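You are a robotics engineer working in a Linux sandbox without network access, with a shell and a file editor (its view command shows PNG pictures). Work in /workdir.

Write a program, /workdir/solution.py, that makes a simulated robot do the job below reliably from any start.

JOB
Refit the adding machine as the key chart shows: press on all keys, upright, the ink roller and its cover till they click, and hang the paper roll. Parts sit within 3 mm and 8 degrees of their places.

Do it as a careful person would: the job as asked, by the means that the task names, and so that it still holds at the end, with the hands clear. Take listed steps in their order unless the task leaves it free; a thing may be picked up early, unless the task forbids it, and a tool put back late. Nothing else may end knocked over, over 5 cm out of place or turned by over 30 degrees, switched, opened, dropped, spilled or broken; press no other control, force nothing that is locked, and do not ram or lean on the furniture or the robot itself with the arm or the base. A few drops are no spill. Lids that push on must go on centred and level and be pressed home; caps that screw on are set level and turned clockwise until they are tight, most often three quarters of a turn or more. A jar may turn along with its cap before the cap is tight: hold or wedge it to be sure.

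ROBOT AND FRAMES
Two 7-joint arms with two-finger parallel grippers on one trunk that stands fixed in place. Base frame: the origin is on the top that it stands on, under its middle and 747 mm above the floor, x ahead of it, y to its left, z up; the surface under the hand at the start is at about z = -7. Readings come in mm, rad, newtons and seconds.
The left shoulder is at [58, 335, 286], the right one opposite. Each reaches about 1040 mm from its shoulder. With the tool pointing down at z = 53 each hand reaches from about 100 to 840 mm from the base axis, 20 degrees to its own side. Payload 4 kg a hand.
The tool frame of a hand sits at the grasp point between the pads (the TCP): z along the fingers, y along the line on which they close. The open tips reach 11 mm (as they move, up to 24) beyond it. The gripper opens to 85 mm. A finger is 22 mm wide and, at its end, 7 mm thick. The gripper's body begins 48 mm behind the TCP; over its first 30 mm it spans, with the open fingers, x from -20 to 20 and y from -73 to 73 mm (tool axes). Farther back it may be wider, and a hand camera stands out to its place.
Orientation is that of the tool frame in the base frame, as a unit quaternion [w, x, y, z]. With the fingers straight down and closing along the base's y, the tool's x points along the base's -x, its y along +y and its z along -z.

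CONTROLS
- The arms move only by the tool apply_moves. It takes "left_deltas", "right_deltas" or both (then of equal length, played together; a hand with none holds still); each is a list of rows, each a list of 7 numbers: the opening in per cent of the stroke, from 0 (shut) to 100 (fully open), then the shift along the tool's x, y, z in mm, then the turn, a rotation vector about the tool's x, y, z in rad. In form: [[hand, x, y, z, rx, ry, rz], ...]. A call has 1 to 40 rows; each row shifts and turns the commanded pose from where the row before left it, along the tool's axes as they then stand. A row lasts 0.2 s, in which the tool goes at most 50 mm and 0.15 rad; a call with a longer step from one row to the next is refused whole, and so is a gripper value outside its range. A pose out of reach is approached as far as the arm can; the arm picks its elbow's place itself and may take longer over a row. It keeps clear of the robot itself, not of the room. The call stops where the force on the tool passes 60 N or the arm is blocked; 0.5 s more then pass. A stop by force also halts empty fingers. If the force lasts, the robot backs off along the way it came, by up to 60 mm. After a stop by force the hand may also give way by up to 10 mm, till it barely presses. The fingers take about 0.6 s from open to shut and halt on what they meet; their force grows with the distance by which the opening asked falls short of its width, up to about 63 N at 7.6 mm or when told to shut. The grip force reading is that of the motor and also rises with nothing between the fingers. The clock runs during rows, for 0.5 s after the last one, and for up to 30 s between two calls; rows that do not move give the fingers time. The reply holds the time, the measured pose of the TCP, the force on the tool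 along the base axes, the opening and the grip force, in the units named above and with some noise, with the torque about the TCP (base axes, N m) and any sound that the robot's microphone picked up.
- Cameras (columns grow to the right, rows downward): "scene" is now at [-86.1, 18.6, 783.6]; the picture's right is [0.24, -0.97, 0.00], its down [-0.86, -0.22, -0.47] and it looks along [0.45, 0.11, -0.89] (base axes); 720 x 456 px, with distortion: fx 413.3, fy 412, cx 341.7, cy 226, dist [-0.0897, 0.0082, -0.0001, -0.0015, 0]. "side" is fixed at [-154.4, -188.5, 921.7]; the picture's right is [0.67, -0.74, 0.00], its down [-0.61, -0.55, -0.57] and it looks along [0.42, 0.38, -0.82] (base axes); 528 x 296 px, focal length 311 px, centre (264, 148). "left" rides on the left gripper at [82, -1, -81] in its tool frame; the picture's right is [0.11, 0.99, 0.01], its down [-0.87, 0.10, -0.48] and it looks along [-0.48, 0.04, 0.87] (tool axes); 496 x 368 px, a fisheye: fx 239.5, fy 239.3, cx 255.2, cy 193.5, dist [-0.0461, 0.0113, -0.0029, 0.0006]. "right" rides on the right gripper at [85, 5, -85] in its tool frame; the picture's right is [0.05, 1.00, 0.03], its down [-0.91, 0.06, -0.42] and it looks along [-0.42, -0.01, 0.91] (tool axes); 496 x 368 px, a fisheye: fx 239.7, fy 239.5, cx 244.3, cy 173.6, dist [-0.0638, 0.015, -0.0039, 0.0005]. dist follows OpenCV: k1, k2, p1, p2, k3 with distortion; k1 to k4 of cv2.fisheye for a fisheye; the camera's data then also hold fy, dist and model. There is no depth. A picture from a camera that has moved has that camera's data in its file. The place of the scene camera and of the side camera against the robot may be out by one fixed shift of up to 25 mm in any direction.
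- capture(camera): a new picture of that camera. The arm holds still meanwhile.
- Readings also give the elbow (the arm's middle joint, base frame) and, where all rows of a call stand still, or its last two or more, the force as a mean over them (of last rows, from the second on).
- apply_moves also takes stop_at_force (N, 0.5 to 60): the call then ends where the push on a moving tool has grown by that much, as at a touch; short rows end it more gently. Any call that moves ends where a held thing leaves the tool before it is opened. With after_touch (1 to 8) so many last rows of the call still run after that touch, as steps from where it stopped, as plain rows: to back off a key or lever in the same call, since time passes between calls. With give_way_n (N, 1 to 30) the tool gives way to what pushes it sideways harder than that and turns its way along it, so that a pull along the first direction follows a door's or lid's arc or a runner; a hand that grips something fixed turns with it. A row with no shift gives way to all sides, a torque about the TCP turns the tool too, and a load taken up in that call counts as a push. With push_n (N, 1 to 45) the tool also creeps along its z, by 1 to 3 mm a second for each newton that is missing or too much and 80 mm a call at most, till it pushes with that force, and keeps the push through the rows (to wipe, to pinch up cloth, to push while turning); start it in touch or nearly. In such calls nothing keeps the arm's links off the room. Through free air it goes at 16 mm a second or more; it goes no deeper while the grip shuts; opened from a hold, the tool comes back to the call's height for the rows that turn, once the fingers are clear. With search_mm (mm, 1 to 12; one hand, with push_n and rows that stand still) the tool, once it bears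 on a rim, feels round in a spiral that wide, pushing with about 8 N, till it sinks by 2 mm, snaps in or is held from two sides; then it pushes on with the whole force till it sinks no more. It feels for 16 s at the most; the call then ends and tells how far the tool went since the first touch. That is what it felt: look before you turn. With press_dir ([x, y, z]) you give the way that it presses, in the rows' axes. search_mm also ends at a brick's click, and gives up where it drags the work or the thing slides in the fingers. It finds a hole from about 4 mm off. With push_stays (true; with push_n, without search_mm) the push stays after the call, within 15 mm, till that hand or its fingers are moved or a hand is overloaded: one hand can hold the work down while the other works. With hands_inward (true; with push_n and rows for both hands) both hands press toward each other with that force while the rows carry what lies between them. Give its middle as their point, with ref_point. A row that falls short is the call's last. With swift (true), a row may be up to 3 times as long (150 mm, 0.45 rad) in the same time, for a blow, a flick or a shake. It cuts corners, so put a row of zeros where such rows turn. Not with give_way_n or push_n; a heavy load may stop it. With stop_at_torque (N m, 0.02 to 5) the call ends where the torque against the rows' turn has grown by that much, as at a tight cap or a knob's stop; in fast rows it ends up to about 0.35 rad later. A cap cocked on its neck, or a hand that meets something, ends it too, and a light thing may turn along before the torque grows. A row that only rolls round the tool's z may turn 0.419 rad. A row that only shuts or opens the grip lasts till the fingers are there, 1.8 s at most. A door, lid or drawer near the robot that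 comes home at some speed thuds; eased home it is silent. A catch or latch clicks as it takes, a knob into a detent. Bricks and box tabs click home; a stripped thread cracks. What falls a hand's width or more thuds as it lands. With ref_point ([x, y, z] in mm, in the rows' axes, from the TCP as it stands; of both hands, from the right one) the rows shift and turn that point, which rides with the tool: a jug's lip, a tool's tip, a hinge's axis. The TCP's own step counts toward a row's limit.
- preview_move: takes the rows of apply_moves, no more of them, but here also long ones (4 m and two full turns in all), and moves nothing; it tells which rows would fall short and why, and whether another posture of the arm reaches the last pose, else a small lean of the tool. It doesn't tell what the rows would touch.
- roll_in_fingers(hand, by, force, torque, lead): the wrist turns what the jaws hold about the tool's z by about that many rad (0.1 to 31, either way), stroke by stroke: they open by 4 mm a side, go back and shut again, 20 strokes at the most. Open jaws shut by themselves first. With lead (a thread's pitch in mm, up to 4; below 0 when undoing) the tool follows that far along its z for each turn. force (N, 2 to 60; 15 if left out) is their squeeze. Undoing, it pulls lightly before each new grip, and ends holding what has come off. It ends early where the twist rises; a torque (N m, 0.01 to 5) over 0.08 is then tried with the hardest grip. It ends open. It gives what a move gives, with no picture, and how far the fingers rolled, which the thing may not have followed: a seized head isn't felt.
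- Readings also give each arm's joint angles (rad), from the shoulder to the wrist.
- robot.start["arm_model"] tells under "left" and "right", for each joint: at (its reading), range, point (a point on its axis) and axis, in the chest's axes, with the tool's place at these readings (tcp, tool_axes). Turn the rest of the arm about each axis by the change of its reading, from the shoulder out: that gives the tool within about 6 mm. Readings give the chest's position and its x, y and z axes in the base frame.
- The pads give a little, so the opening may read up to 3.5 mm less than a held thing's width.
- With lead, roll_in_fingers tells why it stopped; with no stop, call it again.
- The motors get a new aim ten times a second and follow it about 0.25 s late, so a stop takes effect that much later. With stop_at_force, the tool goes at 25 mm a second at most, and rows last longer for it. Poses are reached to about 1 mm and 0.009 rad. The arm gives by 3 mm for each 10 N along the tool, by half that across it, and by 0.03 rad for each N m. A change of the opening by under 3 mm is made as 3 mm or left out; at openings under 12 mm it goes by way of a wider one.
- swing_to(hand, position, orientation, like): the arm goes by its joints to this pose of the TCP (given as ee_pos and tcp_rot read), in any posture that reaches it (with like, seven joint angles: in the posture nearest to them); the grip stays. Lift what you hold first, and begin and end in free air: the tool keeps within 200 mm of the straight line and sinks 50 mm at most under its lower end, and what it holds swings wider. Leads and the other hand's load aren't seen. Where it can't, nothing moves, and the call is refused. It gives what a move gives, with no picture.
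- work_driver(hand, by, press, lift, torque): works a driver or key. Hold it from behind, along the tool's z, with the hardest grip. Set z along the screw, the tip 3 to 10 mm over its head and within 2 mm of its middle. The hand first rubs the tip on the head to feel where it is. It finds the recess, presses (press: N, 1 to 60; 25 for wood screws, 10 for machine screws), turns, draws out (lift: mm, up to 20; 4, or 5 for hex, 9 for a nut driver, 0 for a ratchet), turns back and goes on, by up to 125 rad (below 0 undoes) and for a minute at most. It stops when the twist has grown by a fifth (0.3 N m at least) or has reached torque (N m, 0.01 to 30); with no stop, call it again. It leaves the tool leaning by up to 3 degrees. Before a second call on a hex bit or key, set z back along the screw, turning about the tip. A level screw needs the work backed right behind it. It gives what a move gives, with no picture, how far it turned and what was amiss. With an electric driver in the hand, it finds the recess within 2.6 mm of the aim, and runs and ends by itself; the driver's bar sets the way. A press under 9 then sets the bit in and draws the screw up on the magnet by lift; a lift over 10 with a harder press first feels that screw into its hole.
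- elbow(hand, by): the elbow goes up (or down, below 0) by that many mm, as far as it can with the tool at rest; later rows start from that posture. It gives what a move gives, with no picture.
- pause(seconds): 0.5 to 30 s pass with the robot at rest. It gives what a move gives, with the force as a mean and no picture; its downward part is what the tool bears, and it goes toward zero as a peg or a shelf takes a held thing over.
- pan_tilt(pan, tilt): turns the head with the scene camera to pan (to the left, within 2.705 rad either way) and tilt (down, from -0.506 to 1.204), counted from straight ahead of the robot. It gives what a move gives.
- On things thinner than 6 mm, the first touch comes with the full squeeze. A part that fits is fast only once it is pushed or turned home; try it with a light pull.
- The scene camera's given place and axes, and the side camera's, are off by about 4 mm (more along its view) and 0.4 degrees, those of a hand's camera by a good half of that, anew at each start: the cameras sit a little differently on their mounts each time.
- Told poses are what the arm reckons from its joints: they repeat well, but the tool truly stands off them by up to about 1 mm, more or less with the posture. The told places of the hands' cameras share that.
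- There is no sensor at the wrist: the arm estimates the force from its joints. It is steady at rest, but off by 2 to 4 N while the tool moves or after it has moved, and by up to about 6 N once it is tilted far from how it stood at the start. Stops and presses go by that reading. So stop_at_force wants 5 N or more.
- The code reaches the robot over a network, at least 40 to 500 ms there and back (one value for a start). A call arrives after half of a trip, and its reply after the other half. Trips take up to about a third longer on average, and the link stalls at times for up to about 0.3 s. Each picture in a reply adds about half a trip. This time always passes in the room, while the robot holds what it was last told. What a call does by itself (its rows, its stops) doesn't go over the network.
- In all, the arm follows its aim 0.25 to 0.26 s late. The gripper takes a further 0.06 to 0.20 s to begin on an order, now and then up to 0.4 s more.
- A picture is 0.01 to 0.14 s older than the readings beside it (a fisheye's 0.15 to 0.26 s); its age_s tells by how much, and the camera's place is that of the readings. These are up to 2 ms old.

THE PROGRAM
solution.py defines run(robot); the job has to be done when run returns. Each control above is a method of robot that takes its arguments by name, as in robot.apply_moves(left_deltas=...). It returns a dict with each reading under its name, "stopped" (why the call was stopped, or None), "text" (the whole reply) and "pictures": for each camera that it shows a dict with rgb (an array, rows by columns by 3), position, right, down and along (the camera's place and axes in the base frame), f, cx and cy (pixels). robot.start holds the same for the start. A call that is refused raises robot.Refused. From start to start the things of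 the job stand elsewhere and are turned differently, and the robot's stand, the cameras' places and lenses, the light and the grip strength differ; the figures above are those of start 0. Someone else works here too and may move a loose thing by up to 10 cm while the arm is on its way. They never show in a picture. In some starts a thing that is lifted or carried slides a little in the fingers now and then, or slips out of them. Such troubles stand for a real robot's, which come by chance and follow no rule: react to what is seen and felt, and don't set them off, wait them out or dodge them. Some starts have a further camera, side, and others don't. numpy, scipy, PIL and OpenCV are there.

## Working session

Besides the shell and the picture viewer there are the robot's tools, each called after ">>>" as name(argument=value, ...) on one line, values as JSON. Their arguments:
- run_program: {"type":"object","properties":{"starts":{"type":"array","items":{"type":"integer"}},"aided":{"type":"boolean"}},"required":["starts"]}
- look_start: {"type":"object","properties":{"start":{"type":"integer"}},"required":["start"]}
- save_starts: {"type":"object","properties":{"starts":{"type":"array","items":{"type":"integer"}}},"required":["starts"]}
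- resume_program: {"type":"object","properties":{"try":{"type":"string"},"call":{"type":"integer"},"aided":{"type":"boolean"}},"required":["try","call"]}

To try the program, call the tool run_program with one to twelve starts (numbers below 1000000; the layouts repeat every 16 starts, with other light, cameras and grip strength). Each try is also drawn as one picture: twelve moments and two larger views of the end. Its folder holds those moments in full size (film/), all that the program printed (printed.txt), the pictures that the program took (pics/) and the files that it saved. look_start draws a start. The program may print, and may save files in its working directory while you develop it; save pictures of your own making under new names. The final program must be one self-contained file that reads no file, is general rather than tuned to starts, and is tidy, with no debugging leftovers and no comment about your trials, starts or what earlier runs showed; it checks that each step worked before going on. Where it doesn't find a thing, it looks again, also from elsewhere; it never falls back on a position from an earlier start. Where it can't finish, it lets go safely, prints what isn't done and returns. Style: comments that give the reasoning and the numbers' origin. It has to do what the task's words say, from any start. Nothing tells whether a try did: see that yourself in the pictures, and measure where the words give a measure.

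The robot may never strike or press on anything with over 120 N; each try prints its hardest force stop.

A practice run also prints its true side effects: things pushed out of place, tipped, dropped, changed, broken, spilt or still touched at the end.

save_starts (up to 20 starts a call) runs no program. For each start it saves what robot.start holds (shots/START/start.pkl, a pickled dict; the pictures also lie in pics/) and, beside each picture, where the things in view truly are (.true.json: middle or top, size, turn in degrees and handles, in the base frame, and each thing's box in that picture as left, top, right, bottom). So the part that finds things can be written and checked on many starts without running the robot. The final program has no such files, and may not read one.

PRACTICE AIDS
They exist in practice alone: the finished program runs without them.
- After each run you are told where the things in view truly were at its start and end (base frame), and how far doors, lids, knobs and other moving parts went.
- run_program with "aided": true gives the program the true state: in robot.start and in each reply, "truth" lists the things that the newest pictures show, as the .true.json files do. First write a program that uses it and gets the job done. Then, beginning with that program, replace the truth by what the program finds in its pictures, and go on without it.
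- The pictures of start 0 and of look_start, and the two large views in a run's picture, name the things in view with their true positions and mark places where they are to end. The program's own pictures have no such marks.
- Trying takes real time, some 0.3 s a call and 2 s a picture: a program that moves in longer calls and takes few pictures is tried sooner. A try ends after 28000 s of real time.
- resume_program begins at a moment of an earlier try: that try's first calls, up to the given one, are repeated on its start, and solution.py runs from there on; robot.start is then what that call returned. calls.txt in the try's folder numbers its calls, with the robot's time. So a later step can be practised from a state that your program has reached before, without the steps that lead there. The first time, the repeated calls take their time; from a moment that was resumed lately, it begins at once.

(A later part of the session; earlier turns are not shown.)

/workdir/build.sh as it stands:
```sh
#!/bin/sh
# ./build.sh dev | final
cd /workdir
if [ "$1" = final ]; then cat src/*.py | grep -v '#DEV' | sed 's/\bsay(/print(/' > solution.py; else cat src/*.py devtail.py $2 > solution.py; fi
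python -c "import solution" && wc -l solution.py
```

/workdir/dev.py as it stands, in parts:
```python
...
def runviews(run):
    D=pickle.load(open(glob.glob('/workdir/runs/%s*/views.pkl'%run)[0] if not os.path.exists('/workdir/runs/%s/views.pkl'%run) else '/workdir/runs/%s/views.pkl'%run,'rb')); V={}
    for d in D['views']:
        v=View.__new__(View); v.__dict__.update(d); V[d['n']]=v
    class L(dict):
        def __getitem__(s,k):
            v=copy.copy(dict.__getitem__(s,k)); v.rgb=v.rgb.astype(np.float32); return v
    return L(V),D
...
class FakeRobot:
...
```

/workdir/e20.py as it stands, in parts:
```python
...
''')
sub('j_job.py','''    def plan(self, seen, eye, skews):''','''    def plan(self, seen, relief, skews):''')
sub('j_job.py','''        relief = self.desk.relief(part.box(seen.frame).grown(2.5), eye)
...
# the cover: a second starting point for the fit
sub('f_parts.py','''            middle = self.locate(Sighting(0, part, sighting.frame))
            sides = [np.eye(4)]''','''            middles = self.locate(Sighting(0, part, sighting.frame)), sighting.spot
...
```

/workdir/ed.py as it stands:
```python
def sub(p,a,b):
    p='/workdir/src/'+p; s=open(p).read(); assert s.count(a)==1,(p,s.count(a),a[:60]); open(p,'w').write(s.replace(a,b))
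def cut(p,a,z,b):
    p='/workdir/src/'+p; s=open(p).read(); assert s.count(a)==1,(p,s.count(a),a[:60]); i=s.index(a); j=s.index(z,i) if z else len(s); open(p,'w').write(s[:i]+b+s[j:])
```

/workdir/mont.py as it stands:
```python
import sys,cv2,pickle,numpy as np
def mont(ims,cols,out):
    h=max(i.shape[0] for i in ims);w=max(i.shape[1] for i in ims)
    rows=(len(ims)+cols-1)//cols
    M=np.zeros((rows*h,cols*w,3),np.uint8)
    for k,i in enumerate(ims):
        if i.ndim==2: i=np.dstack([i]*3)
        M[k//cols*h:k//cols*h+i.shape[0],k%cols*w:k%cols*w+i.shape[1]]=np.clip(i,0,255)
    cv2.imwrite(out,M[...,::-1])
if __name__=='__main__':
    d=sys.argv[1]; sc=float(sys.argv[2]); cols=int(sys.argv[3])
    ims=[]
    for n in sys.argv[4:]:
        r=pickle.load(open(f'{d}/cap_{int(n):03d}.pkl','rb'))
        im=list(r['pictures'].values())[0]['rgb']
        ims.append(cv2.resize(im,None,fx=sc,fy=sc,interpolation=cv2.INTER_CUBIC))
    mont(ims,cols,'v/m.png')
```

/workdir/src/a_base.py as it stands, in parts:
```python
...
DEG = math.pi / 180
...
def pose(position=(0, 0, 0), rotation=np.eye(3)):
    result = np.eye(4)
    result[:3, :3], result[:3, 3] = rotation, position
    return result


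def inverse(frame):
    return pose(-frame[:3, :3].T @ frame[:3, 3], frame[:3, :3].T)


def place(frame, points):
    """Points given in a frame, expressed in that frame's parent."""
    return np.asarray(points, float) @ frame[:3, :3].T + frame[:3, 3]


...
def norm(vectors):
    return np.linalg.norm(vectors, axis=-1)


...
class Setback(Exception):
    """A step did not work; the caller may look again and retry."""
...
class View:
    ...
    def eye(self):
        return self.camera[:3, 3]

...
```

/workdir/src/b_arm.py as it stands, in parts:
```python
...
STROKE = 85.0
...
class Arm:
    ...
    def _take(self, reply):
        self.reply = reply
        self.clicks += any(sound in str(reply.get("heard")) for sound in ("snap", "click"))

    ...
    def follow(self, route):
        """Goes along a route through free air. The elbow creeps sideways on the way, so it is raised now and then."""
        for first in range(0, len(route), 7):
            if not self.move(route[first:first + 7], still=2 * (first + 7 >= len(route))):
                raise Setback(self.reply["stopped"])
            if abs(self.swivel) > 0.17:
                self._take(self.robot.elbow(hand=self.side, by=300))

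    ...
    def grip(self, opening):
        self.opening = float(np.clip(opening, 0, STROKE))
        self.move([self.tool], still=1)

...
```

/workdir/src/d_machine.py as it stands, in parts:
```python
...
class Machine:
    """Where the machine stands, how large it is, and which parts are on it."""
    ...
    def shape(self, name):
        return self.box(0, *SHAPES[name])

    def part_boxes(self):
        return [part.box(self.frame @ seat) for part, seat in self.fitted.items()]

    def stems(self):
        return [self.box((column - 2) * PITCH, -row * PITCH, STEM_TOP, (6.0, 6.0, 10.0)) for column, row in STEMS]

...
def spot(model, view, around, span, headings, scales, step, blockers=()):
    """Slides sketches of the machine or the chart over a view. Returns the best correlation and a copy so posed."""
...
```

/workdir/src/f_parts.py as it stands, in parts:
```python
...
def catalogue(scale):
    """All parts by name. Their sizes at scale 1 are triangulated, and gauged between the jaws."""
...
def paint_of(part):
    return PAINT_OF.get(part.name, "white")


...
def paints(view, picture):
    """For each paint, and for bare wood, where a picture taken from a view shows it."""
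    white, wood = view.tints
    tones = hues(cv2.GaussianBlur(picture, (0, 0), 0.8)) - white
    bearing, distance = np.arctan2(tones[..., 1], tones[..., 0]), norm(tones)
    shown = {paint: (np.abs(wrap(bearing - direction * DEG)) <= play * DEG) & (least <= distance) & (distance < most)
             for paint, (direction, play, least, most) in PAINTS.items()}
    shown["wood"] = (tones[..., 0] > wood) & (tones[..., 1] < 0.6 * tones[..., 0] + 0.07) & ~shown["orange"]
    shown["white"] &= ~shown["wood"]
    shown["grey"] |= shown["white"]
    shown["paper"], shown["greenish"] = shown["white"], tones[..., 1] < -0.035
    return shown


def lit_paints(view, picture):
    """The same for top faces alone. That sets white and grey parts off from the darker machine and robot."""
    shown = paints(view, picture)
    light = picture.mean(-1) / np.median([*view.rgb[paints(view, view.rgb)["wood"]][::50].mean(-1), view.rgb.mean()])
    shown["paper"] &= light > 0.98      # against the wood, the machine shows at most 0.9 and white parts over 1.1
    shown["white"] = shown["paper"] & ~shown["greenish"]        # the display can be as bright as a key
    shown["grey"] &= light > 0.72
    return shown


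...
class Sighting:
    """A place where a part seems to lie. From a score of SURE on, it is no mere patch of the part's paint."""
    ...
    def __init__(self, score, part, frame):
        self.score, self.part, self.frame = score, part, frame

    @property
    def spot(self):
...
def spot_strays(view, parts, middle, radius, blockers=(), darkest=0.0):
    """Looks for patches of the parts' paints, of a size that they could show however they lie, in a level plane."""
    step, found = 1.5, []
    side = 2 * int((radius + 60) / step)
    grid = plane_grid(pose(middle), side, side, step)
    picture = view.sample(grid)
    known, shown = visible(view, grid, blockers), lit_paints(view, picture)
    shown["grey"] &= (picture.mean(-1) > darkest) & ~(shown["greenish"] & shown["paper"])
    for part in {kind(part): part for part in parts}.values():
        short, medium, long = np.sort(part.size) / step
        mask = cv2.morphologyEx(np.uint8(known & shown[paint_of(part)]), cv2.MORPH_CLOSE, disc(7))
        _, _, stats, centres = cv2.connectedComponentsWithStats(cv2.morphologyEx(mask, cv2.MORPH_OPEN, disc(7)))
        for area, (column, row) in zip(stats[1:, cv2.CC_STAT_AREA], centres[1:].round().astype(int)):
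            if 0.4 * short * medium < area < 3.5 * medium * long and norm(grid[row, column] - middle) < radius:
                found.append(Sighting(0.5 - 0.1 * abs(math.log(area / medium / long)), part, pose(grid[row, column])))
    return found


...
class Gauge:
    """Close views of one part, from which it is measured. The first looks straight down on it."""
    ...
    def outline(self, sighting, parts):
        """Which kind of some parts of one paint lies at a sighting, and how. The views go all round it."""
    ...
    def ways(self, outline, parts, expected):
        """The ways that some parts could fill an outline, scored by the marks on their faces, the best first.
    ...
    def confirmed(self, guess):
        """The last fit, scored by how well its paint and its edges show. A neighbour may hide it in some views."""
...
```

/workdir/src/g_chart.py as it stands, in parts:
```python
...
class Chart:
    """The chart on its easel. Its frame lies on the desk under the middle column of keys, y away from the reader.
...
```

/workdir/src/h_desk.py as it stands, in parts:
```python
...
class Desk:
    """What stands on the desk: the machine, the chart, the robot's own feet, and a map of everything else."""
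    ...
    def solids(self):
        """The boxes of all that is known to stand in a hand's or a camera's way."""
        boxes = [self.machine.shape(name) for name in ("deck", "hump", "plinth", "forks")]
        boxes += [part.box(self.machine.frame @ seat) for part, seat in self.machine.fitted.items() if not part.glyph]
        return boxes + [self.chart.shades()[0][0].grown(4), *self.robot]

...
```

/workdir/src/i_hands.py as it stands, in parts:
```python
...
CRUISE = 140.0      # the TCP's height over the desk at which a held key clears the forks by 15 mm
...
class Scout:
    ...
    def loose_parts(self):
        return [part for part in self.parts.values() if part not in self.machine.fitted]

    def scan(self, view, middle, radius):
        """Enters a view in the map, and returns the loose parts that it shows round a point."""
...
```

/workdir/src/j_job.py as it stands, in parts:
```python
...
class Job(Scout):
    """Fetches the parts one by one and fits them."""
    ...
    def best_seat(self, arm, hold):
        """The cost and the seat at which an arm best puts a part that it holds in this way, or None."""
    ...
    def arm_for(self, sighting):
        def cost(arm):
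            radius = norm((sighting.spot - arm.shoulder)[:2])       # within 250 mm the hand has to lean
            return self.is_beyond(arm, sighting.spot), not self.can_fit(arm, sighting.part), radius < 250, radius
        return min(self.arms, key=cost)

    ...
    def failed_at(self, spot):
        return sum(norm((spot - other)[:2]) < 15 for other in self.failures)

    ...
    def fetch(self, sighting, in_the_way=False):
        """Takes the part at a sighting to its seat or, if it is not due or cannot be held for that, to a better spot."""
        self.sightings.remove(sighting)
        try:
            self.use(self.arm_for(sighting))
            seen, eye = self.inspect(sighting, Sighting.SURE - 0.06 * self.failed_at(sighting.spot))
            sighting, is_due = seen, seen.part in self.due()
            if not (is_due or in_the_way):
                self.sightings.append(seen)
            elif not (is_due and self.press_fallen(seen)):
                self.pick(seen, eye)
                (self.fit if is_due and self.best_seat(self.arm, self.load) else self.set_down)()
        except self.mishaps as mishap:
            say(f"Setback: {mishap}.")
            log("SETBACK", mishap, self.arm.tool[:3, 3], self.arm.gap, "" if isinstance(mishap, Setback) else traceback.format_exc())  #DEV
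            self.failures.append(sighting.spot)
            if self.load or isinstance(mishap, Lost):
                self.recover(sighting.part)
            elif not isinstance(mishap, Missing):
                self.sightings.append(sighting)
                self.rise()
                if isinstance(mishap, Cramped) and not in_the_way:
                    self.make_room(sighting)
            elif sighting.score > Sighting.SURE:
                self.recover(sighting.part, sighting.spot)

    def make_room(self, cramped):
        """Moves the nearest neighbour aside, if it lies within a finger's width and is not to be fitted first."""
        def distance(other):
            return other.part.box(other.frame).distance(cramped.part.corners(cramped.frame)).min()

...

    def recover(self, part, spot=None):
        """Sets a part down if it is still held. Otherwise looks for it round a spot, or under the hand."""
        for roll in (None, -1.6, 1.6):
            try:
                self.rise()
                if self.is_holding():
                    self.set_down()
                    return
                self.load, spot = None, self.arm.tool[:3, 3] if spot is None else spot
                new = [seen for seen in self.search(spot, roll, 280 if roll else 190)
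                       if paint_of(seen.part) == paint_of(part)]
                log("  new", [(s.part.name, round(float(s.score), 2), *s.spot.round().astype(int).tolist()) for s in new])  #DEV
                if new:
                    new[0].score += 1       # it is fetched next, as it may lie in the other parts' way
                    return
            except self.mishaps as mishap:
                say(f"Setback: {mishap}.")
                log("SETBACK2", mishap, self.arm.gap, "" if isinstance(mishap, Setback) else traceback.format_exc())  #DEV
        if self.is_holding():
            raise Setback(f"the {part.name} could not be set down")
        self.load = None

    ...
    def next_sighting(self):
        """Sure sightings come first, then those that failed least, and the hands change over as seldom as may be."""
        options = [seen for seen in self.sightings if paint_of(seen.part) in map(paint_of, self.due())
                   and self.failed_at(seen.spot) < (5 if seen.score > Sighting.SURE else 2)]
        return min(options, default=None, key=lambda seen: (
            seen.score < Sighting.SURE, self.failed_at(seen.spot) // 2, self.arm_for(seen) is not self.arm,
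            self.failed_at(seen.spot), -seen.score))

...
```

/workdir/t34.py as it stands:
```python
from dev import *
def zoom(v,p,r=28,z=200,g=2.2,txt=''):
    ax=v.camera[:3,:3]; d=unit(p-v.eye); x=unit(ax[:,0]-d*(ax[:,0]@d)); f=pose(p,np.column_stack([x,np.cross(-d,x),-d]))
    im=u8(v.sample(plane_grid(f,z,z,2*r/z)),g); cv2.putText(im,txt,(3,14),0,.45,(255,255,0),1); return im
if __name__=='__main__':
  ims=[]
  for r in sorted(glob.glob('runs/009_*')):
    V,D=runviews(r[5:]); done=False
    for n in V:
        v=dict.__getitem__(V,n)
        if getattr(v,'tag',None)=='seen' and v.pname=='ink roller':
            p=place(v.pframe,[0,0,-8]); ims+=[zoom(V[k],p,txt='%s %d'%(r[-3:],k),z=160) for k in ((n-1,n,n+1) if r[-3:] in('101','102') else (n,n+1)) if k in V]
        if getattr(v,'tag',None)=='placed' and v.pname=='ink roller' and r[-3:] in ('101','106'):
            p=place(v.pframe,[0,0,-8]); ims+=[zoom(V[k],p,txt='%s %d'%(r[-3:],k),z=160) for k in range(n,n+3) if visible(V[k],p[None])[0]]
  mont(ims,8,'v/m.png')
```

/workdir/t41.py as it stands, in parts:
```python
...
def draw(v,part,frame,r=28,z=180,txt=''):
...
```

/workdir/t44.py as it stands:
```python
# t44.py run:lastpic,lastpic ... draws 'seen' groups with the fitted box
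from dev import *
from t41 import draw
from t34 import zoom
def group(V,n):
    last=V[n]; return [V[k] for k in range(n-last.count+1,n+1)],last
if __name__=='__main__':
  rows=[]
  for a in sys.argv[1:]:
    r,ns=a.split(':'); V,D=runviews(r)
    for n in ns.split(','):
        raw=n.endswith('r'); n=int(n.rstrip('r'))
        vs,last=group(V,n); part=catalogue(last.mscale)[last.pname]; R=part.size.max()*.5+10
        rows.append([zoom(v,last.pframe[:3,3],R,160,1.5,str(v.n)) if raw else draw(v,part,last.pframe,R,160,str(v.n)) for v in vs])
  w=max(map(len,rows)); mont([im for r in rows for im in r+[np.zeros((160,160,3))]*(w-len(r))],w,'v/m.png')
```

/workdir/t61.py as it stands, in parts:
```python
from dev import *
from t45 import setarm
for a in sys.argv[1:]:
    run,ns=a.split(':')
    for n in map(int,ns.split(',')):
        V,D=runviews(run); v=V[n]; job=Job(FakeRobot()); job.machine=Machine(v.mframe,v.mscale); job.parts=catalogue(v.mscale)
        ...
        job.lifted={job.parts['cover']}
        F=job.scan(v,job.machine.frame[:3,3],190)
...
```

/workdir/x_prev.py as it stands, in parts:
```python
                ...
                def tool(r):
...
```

View /workdir/v/m.png

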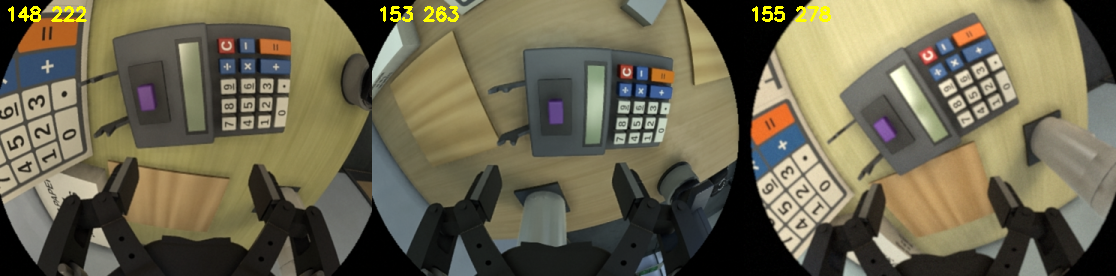

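```bash
cd /workdir && cat > e21.py <<'E'
from ed import *
sub('f_parts.py','''    shown["grey"] &= (picture.mean(-1) > darkest) & ~(shown["greenish"] & shown["paper"])
''','''    shown["grey"] &= picture.mean(-1) > darkest
''')
sub('f_parts.py','shown["white"], tones[..., 1] < -0.035','shown["white"], tones[..., 1] < 0.35 * np.minimum(tones[..., 0], 0) - 0.035')
sub('f_parts.py','''    shown["grey"] &= light > 0.72
''','''    shown["grey"] &= (light > 0.72) & ~shown["greenish"]
''')
sub('f_parts.py','''        self.score, self.part, self.frame = score, part, frame
''','''        self.score, self.part, self.frame = score, part, frame
        self.urgency = 0        # for how many tries it goes before all others
''')
sub('j_job.py','''            elif sighting.score > Sighting.SURE:
                self.recover(sighting.part, sighting.spot)
''','''            elif sighting.score > Sighting.SURE:
                self.recover(sighting.part, sighting.spot)
            elif sighting.urgency:
                self.recover(sighting.part, sighting.spot, sighting.urgency - 1)
''')
sub('j_job.py','def recover(self, part, spot=None):','def recover(self, part, spot=None, urgency=3):')
sub('j_job.py',"new[0].score += 1       # it is fetched next, as it may lie in the other parts' way","new[0].urgency = urgency        # it may lie in the other parts' way")
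sub('j_job.py','''(5 if seen.score > Sighting.SURE else 2)]''','''(5 if seen.score > Sighting.SURE or seen.urgency else 2)]''')
sub('j_job.py','''            seen.score < Sighting.SURE, self.failed_at(seen.spot) // 2, self.arm_for(seen) is not self.arm,
            self.failed_at(seen.spot), -seen.score))''','''            seen.score + seen.urgency < Sighting.SURE, self.failed_at(seen.spot) // 2,
            self.arm_for(seen) is not self.arm, self.failed_at(seen.spot), -seen.score - seen.urgency))''')
E
python e21.py && python t61.py 019_start144:235,242,244 019_start148:220,222 019_start153:263,270 019_start155:276,278 019_start146:245 018_start124:275 018_start126:190 018_start133:229 015_start114:202 018_start138:182 018_start140:270
cat > t63.py <<'E'
# redo inspect from logged views, with the scan's own spot: t63.py run:lastpic,...
from dev import *
from t44 import group
from t41 import draw
rows=[]
for a in sys.argv[1:]:
  run,ns=a.split(':'); V,D=runviews(run)
  for n in map(int,ns.split(',')):
    vs,v=group(V,n); job=Job(FakeRobot()); m=job.machine=Machine(v.mframe,v.mscale); job.parts=catalogue(v.mscale)
    m.fitted={job.parts[k]:f for k,f in v.fitted.items()}; job.desk=Desk(m,Chart(*D['chart']),job.arms); job.desk.cells=D['cells'].copy()
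    p=job.parts[v.pname]; job.lifted={p}; aim=place(vs[0].tool,[85-8-0.3*p.size.max(),0,70])
    near=[s for s in job.scan(vs[0],aim,45) if paint_of(s.part)==paint_of(p)]
    if not near: print(run,n,'none'); continue
    seen=near[0]; alike=[q for q in job.loose_parts() if paint_of(q)==paint_of(p)]
    g=Gauge(vs,job.desk.solids()); t=time.time()
    o=g.outline(Sighting(0,p,pose(seen.spot)),alike); w=g.ways(o,alike,np.eye(4)); f=g.confirmed(w[0])
    print(run,n,f.part.name,'%.2f'%f.score,f.spot,f.frame[:3,2],'from',seen.spot,'was',v.pframe[:3,3],v.pframe[:3,2],'%.1fs'%(time.time()-t))
    rows+=[draw(x,f.part,f.frame,f.part.size.max()*.5+10,150,str(x.n)) for x in vs[:2]]
mont(rows,8,'v/m.png')
E
python t63.py 019_start146:299,312,360,366,379,392 019_start144:325,331,338 | grep -v confirmed
```

```text
019_start144 235 False []
019_start144 242 False []
019_start144 244 False []
019_start148 220 False [('cover', 0.33, -40, 42, 47)]
019_start148 222 False [('cover', 0.42, 63, 62, 47)]
019_start153 263 False [('cover', 0.45, 64, 80, 46), ('cover', 0.37, 3, 41, 46)]
019_start153 270 False []
019_start155 276 False []
019_start155 278 False [('cover', 0.43, 68, 61, 46)]
019_start146 245 False []
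018_start124 275 True [('cover', 0.5, 6, 82, 43)]
018_start126 190 True [('cover', 0.49, -2, 83, 44)]
018_start133 229 True [('cover', 0.48, 3, 85, 47)]
015_start114 202 True [('cover', 0.47, 2, 88, 42)]
018_start138 182 True [('cover', 0.5, 1, 91, 44), ('cover', 0.34, -22, 41, 44)]
018_start140 270 True [('cover', 0.49, -5, 89, 42), ('cover', 0.36, -18, 40, 42)]
019_start146 299 cover 1.00 [ 429.1  -110.02   16.58] [-0.98 -0.18  0.  ] from [ 429.76 -104.09   11.65] was [ 429.57 -128.23   -1.47] [-0.98 -0.2   0.08] 5.9s
019_start146 312 cover 1.00 [347.54 -79.43  16.26] [-0.98 -0.18  0.  ] from [346.92 -73.37  11.65] was [344.38 -80.36  18.89] [-0.3  -0.05  0.95] 6.1s
019_start146 360 cover 1.00 [202.54 -14.88   6.91] [-0.  0. -1.] from [201.29 -13.39  11.65] was [217.85  -9.46 -18.55] [ 0.95  0.21 -0.25] 6.3s
019_start146 366 cover 1.00 [202.75 -14.56   6.87] [-0.  0. -1.] from [203.42 -13.42  11.65] was [190.34 -32.94  -2.57] [-0.12  0.57 -0.82] 6.3s
019_start146 379 cover 1.00 [249.4  -78.31   6.63] [ 0.  0. -1.] from [247.51 -79.34  11.65] was [254.42 -86.53  -9.47] [-0.79 -0.61  0.  ] 6.4s
019_start146 392 cover 0.91 [ 283.24 -510.85    7.18] [ 0.  0. -1.] from [ 283.72 -510.34   11.65] was [ 334.73 -564.86   54.79] [ 0.05 -0.97  0.23] 5.7s
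019_start144 325 cover 0.95 [203.54 577.47   7.29] [ 0.  0. -1.] from [203.3  578.83  12.46] was [208.62 602.15   2.16] [-0.1  -0.06 -0.99] 6.2s
019_start144 331 cover 1.00 [203.03 577.65   7.41] [ 0.  0. -1.] from [201.46 578.54  12.46] was [227.15 574.2    5.81] [-0.07 -0.02 -1.  ] 6.0s
019_start144 338 cover 0.94 [203.71 577.64   7.38] [-0. -0. -1.] from [205.41 575.99  12.46] was [189.45 584.65 -20.58] [-0.85 -0.53 -0.  ] 7.0s
```

```bash
cd /workdir && cat > t64.py <<'E'
from dev import *
from t44 import group
def log(*a): pass
for d in sys.argv[1:]:
  V,D=runviews(d); ns=[n for n in V if getattr(V[n],'tag','')=='seen' and V[n].count>=5 and V[n].pname not in('cover','paper roll') and V[n].pframe[2,2]<0.97]
  for n in ns[:5]:
    vs,v=group(V,n); job=Job(FakeRobot()); m=job.machine=Machine(v.mframe,v.mscale); job.parts=catalogue(v.mscale)
    # the top view is the last steep one before
    k=vs[0].n
    if norm((place(vs[0].tool,[70,0,70])-v.pframe[:3,3])[:2])>norm((place(V[k-1].tool,[70,0,70])-v.pframe[:3,3])[:2]): vs[0]=V[k-1]
    m.fitted={job.parts[k]:f for k,f in v.fitted.items()}; job.desk=Desk(m,Chart(*D['chart']),job.arms); job.desk.cells=D['cells'].copy()
    p=job.parts[v.pname]; job.lifted={p}; spot=v.pframe[:3,3]
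    near=[s for s in job.scan(vs[0],spot,25) if paint_of(s.part)==paint_of(p)]
    if not near: print(d,n,'none'); continue
    seen=max(near,key=lambda o:o.score-norm(o.spot-spot)/50); alike=[q for q in job.loose_parts() if paint_of(q)==paint_of(p)]
    on=m.shape("deck").distance(spot-25*Z)<8 and spot[2]>m.frame[2,3]+35
    groups=[[b for b in bs if b.distance(spot)<45] for bs in (m.stems(),m.part_boxes(),[m.shape("display")])]
    g=Gauge(vs,job.desk.solids(),[x for x in groups if x and on]); t=time.time()
    o=g.outline(Sighting(0,seen.part,pose(seen.spot)),alike); w=g.ways(o,alike,v.pframe); f=g.confirmed(w[0])
    print(d,n,v.pname,f.part.name,'on' if on else '','%.2f'%f.score,'d %.1f a %.0f'%(norm(f.spot-spot),math.acos(np.clip(f.frame[:3,2]@v.pframe[:3,2],-1,1))/DEG),'%.1fs'%(time.time()-t),flush=True)
E
(python t64.py 019_start147 019_start148 019_start150 019_start152 > o1.txt &  python t64.py 019_start153 019_start156 019_start158 018_start135 018_start138 > o2.txt; wait); cat o1.txt o2.txt
```

```text
  confirmed 0.6526639575049991 0.8863636363636364
019_start147 96 4 8  1.00 d 0.0 a 0 30.0s
  confirmed 0.5400961013067336 0.8522727272727273
019_start147 145 8 8  1.00 d 0.0 a 0 16.2s
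  confirmed 0.5184332983834403 0.875
019_start147 157 8 8  1.00 d 0.0 a 0 10.9s
  confirmed 0.527311238375577 0.9659090909090909
019_start147 204 9 9  1.00 d 0.0 a 0 16.7s
  confirmed 0.5251755487351191 0.8181818181818181
019_start147 212 9 9  1.00 d 0.0 a 0 11.7s
  confirmed 0.6479397096495697 1.0
019_start150 68 equals equals on 1.00 d 0.0 a 0 18.5s
  confirmed 0.6156665175708372 1.0
019_start150 144 equals equals  1.00 d 0.0 a 0 9.1s
  confirmed 0.544374966621399 1.0
019_start150 205 6 6  1.00 d 0.1 a 0 16.3s
  confirmed 0.5072710514068604 0.9090909090909091
019_start150 212 6 6  1.00 d 0.0 a 0 18.4s
  confirmed 0.6380670547485352 1.0
019_start150 226 ink roller ink roller  1.00 d 0.0 a 0 15.4s
  confirmed 0.728582018897647 1.0
019_start152 182 clear clear  1.00 d 0.0 a 0 20.9s
  confirmed 0.7070901053292411 1.0
019_start152 189 clear clear  1.00 d 0.0 a 0 13.7s
  confirmed 0.6939875284830729 1.0
019_start153 155 minus minus  1.00 d 0.0 a 0 31.9s
  confirmed 0.7099668411981492 1.0
019_start153 172 minus minus  1.00 d 0.0 a 0 15.4s
  confirmed 0.6560806092761812 0.8295454545454546
019_start153 211 4 4  1.00 d 0.0 a 0 11.8s
  confirmed 0.6143858319237119 0.8409090909090909
019_start153 218 4 4  1.00 d 0.0 a 0 15.1s
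  confirmed 0.6690556941888272 1.0
019_start156 43 minus minus  1.00 d 0.0 a 0 22.8s
  confirmed 0.6771235832801232 1.0
019_start156 141 minus minus  1.00 d 0.0 a 0 23.1s
  confirmed 0.5105865674141126 0.8409090909090909
019_start156 224 1 1  1.00 d 0.0 a 0 16.4s
  confirmed 0.5915944026066706 0.8068181818181818
019_start156 231 point point  1.00 d 0.1 a 0 16.0s
  confirmed 0.5698381081605569 0.8863636363636364
019_start156 250 point point  1.00 d 0.0 a 0 14.8s
  confirmed 0.6557065872918992 1.0
019_start158 44 clear clear on 1.00 d 0.0 a 0 22.2s
  confirmed 0.7058541297912597 1.0
019_start158 87 times times on 1.00 d 0.0 a 0 18.1s
  confirmed 0.7399766267235599 1.0
019_start158 127 equals equals on 1.00 d 0.0 a 0 8.5s
  confirmed 0.7177245866006879 1.0
019_start158 175 equals equals on 1.00 d 0.0 a 2 7.2s
  confirmed 0.7414634476846723 1.0
019_start158 182 equals equals  1.00 d 0.0 a 0 6.6s
```

```bash
cd /workdir && cat > x_drop.py <<'E'


_rng=np.random.default_rng(); _done=set(); _bring=Job.bring
def bring(self):
    arm,hold=self.arm,self.load; part=hold.part
    if part not in _done:
        _done.add(part)
        if _rng.random()<(0.1 if part.glyph else 0.9 if part.name=='cover' else 0.5):
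            goal=self.machine.frame@self.best_seat(arm,hold)[1]@hold.tool; goal[2,3]=max(self.desk.level+CRUISE,goal[2,3]+50)
            route=arm.route(goal,goal[2,3]); k=_rng.integers(1,len(route)+1)
            if k>5: arm.follow(route[:k-5])
            rows=arm.rows(route[max(0,k-5):k]); rows+=[[rows[0][0],0,0,0,0,0,0]]
            for r in rows[-4:]: r[0]=100*(hold.width+8)/STROKE
            arm._take(arm.robot.apply_moves(**{arm.side+'_deltas':rows}))
            log('DROP',part.name,arm.tool[:3,3],place(inverse(self.machine.frame),arm.tool[:3,3])); arm.grip(arm.opening)
            raise Setback('dropped')
    return _bring(self)
Job.bring=bring
E
./build.sh dev x_drop.py
```

```text
2455 solution.py
```

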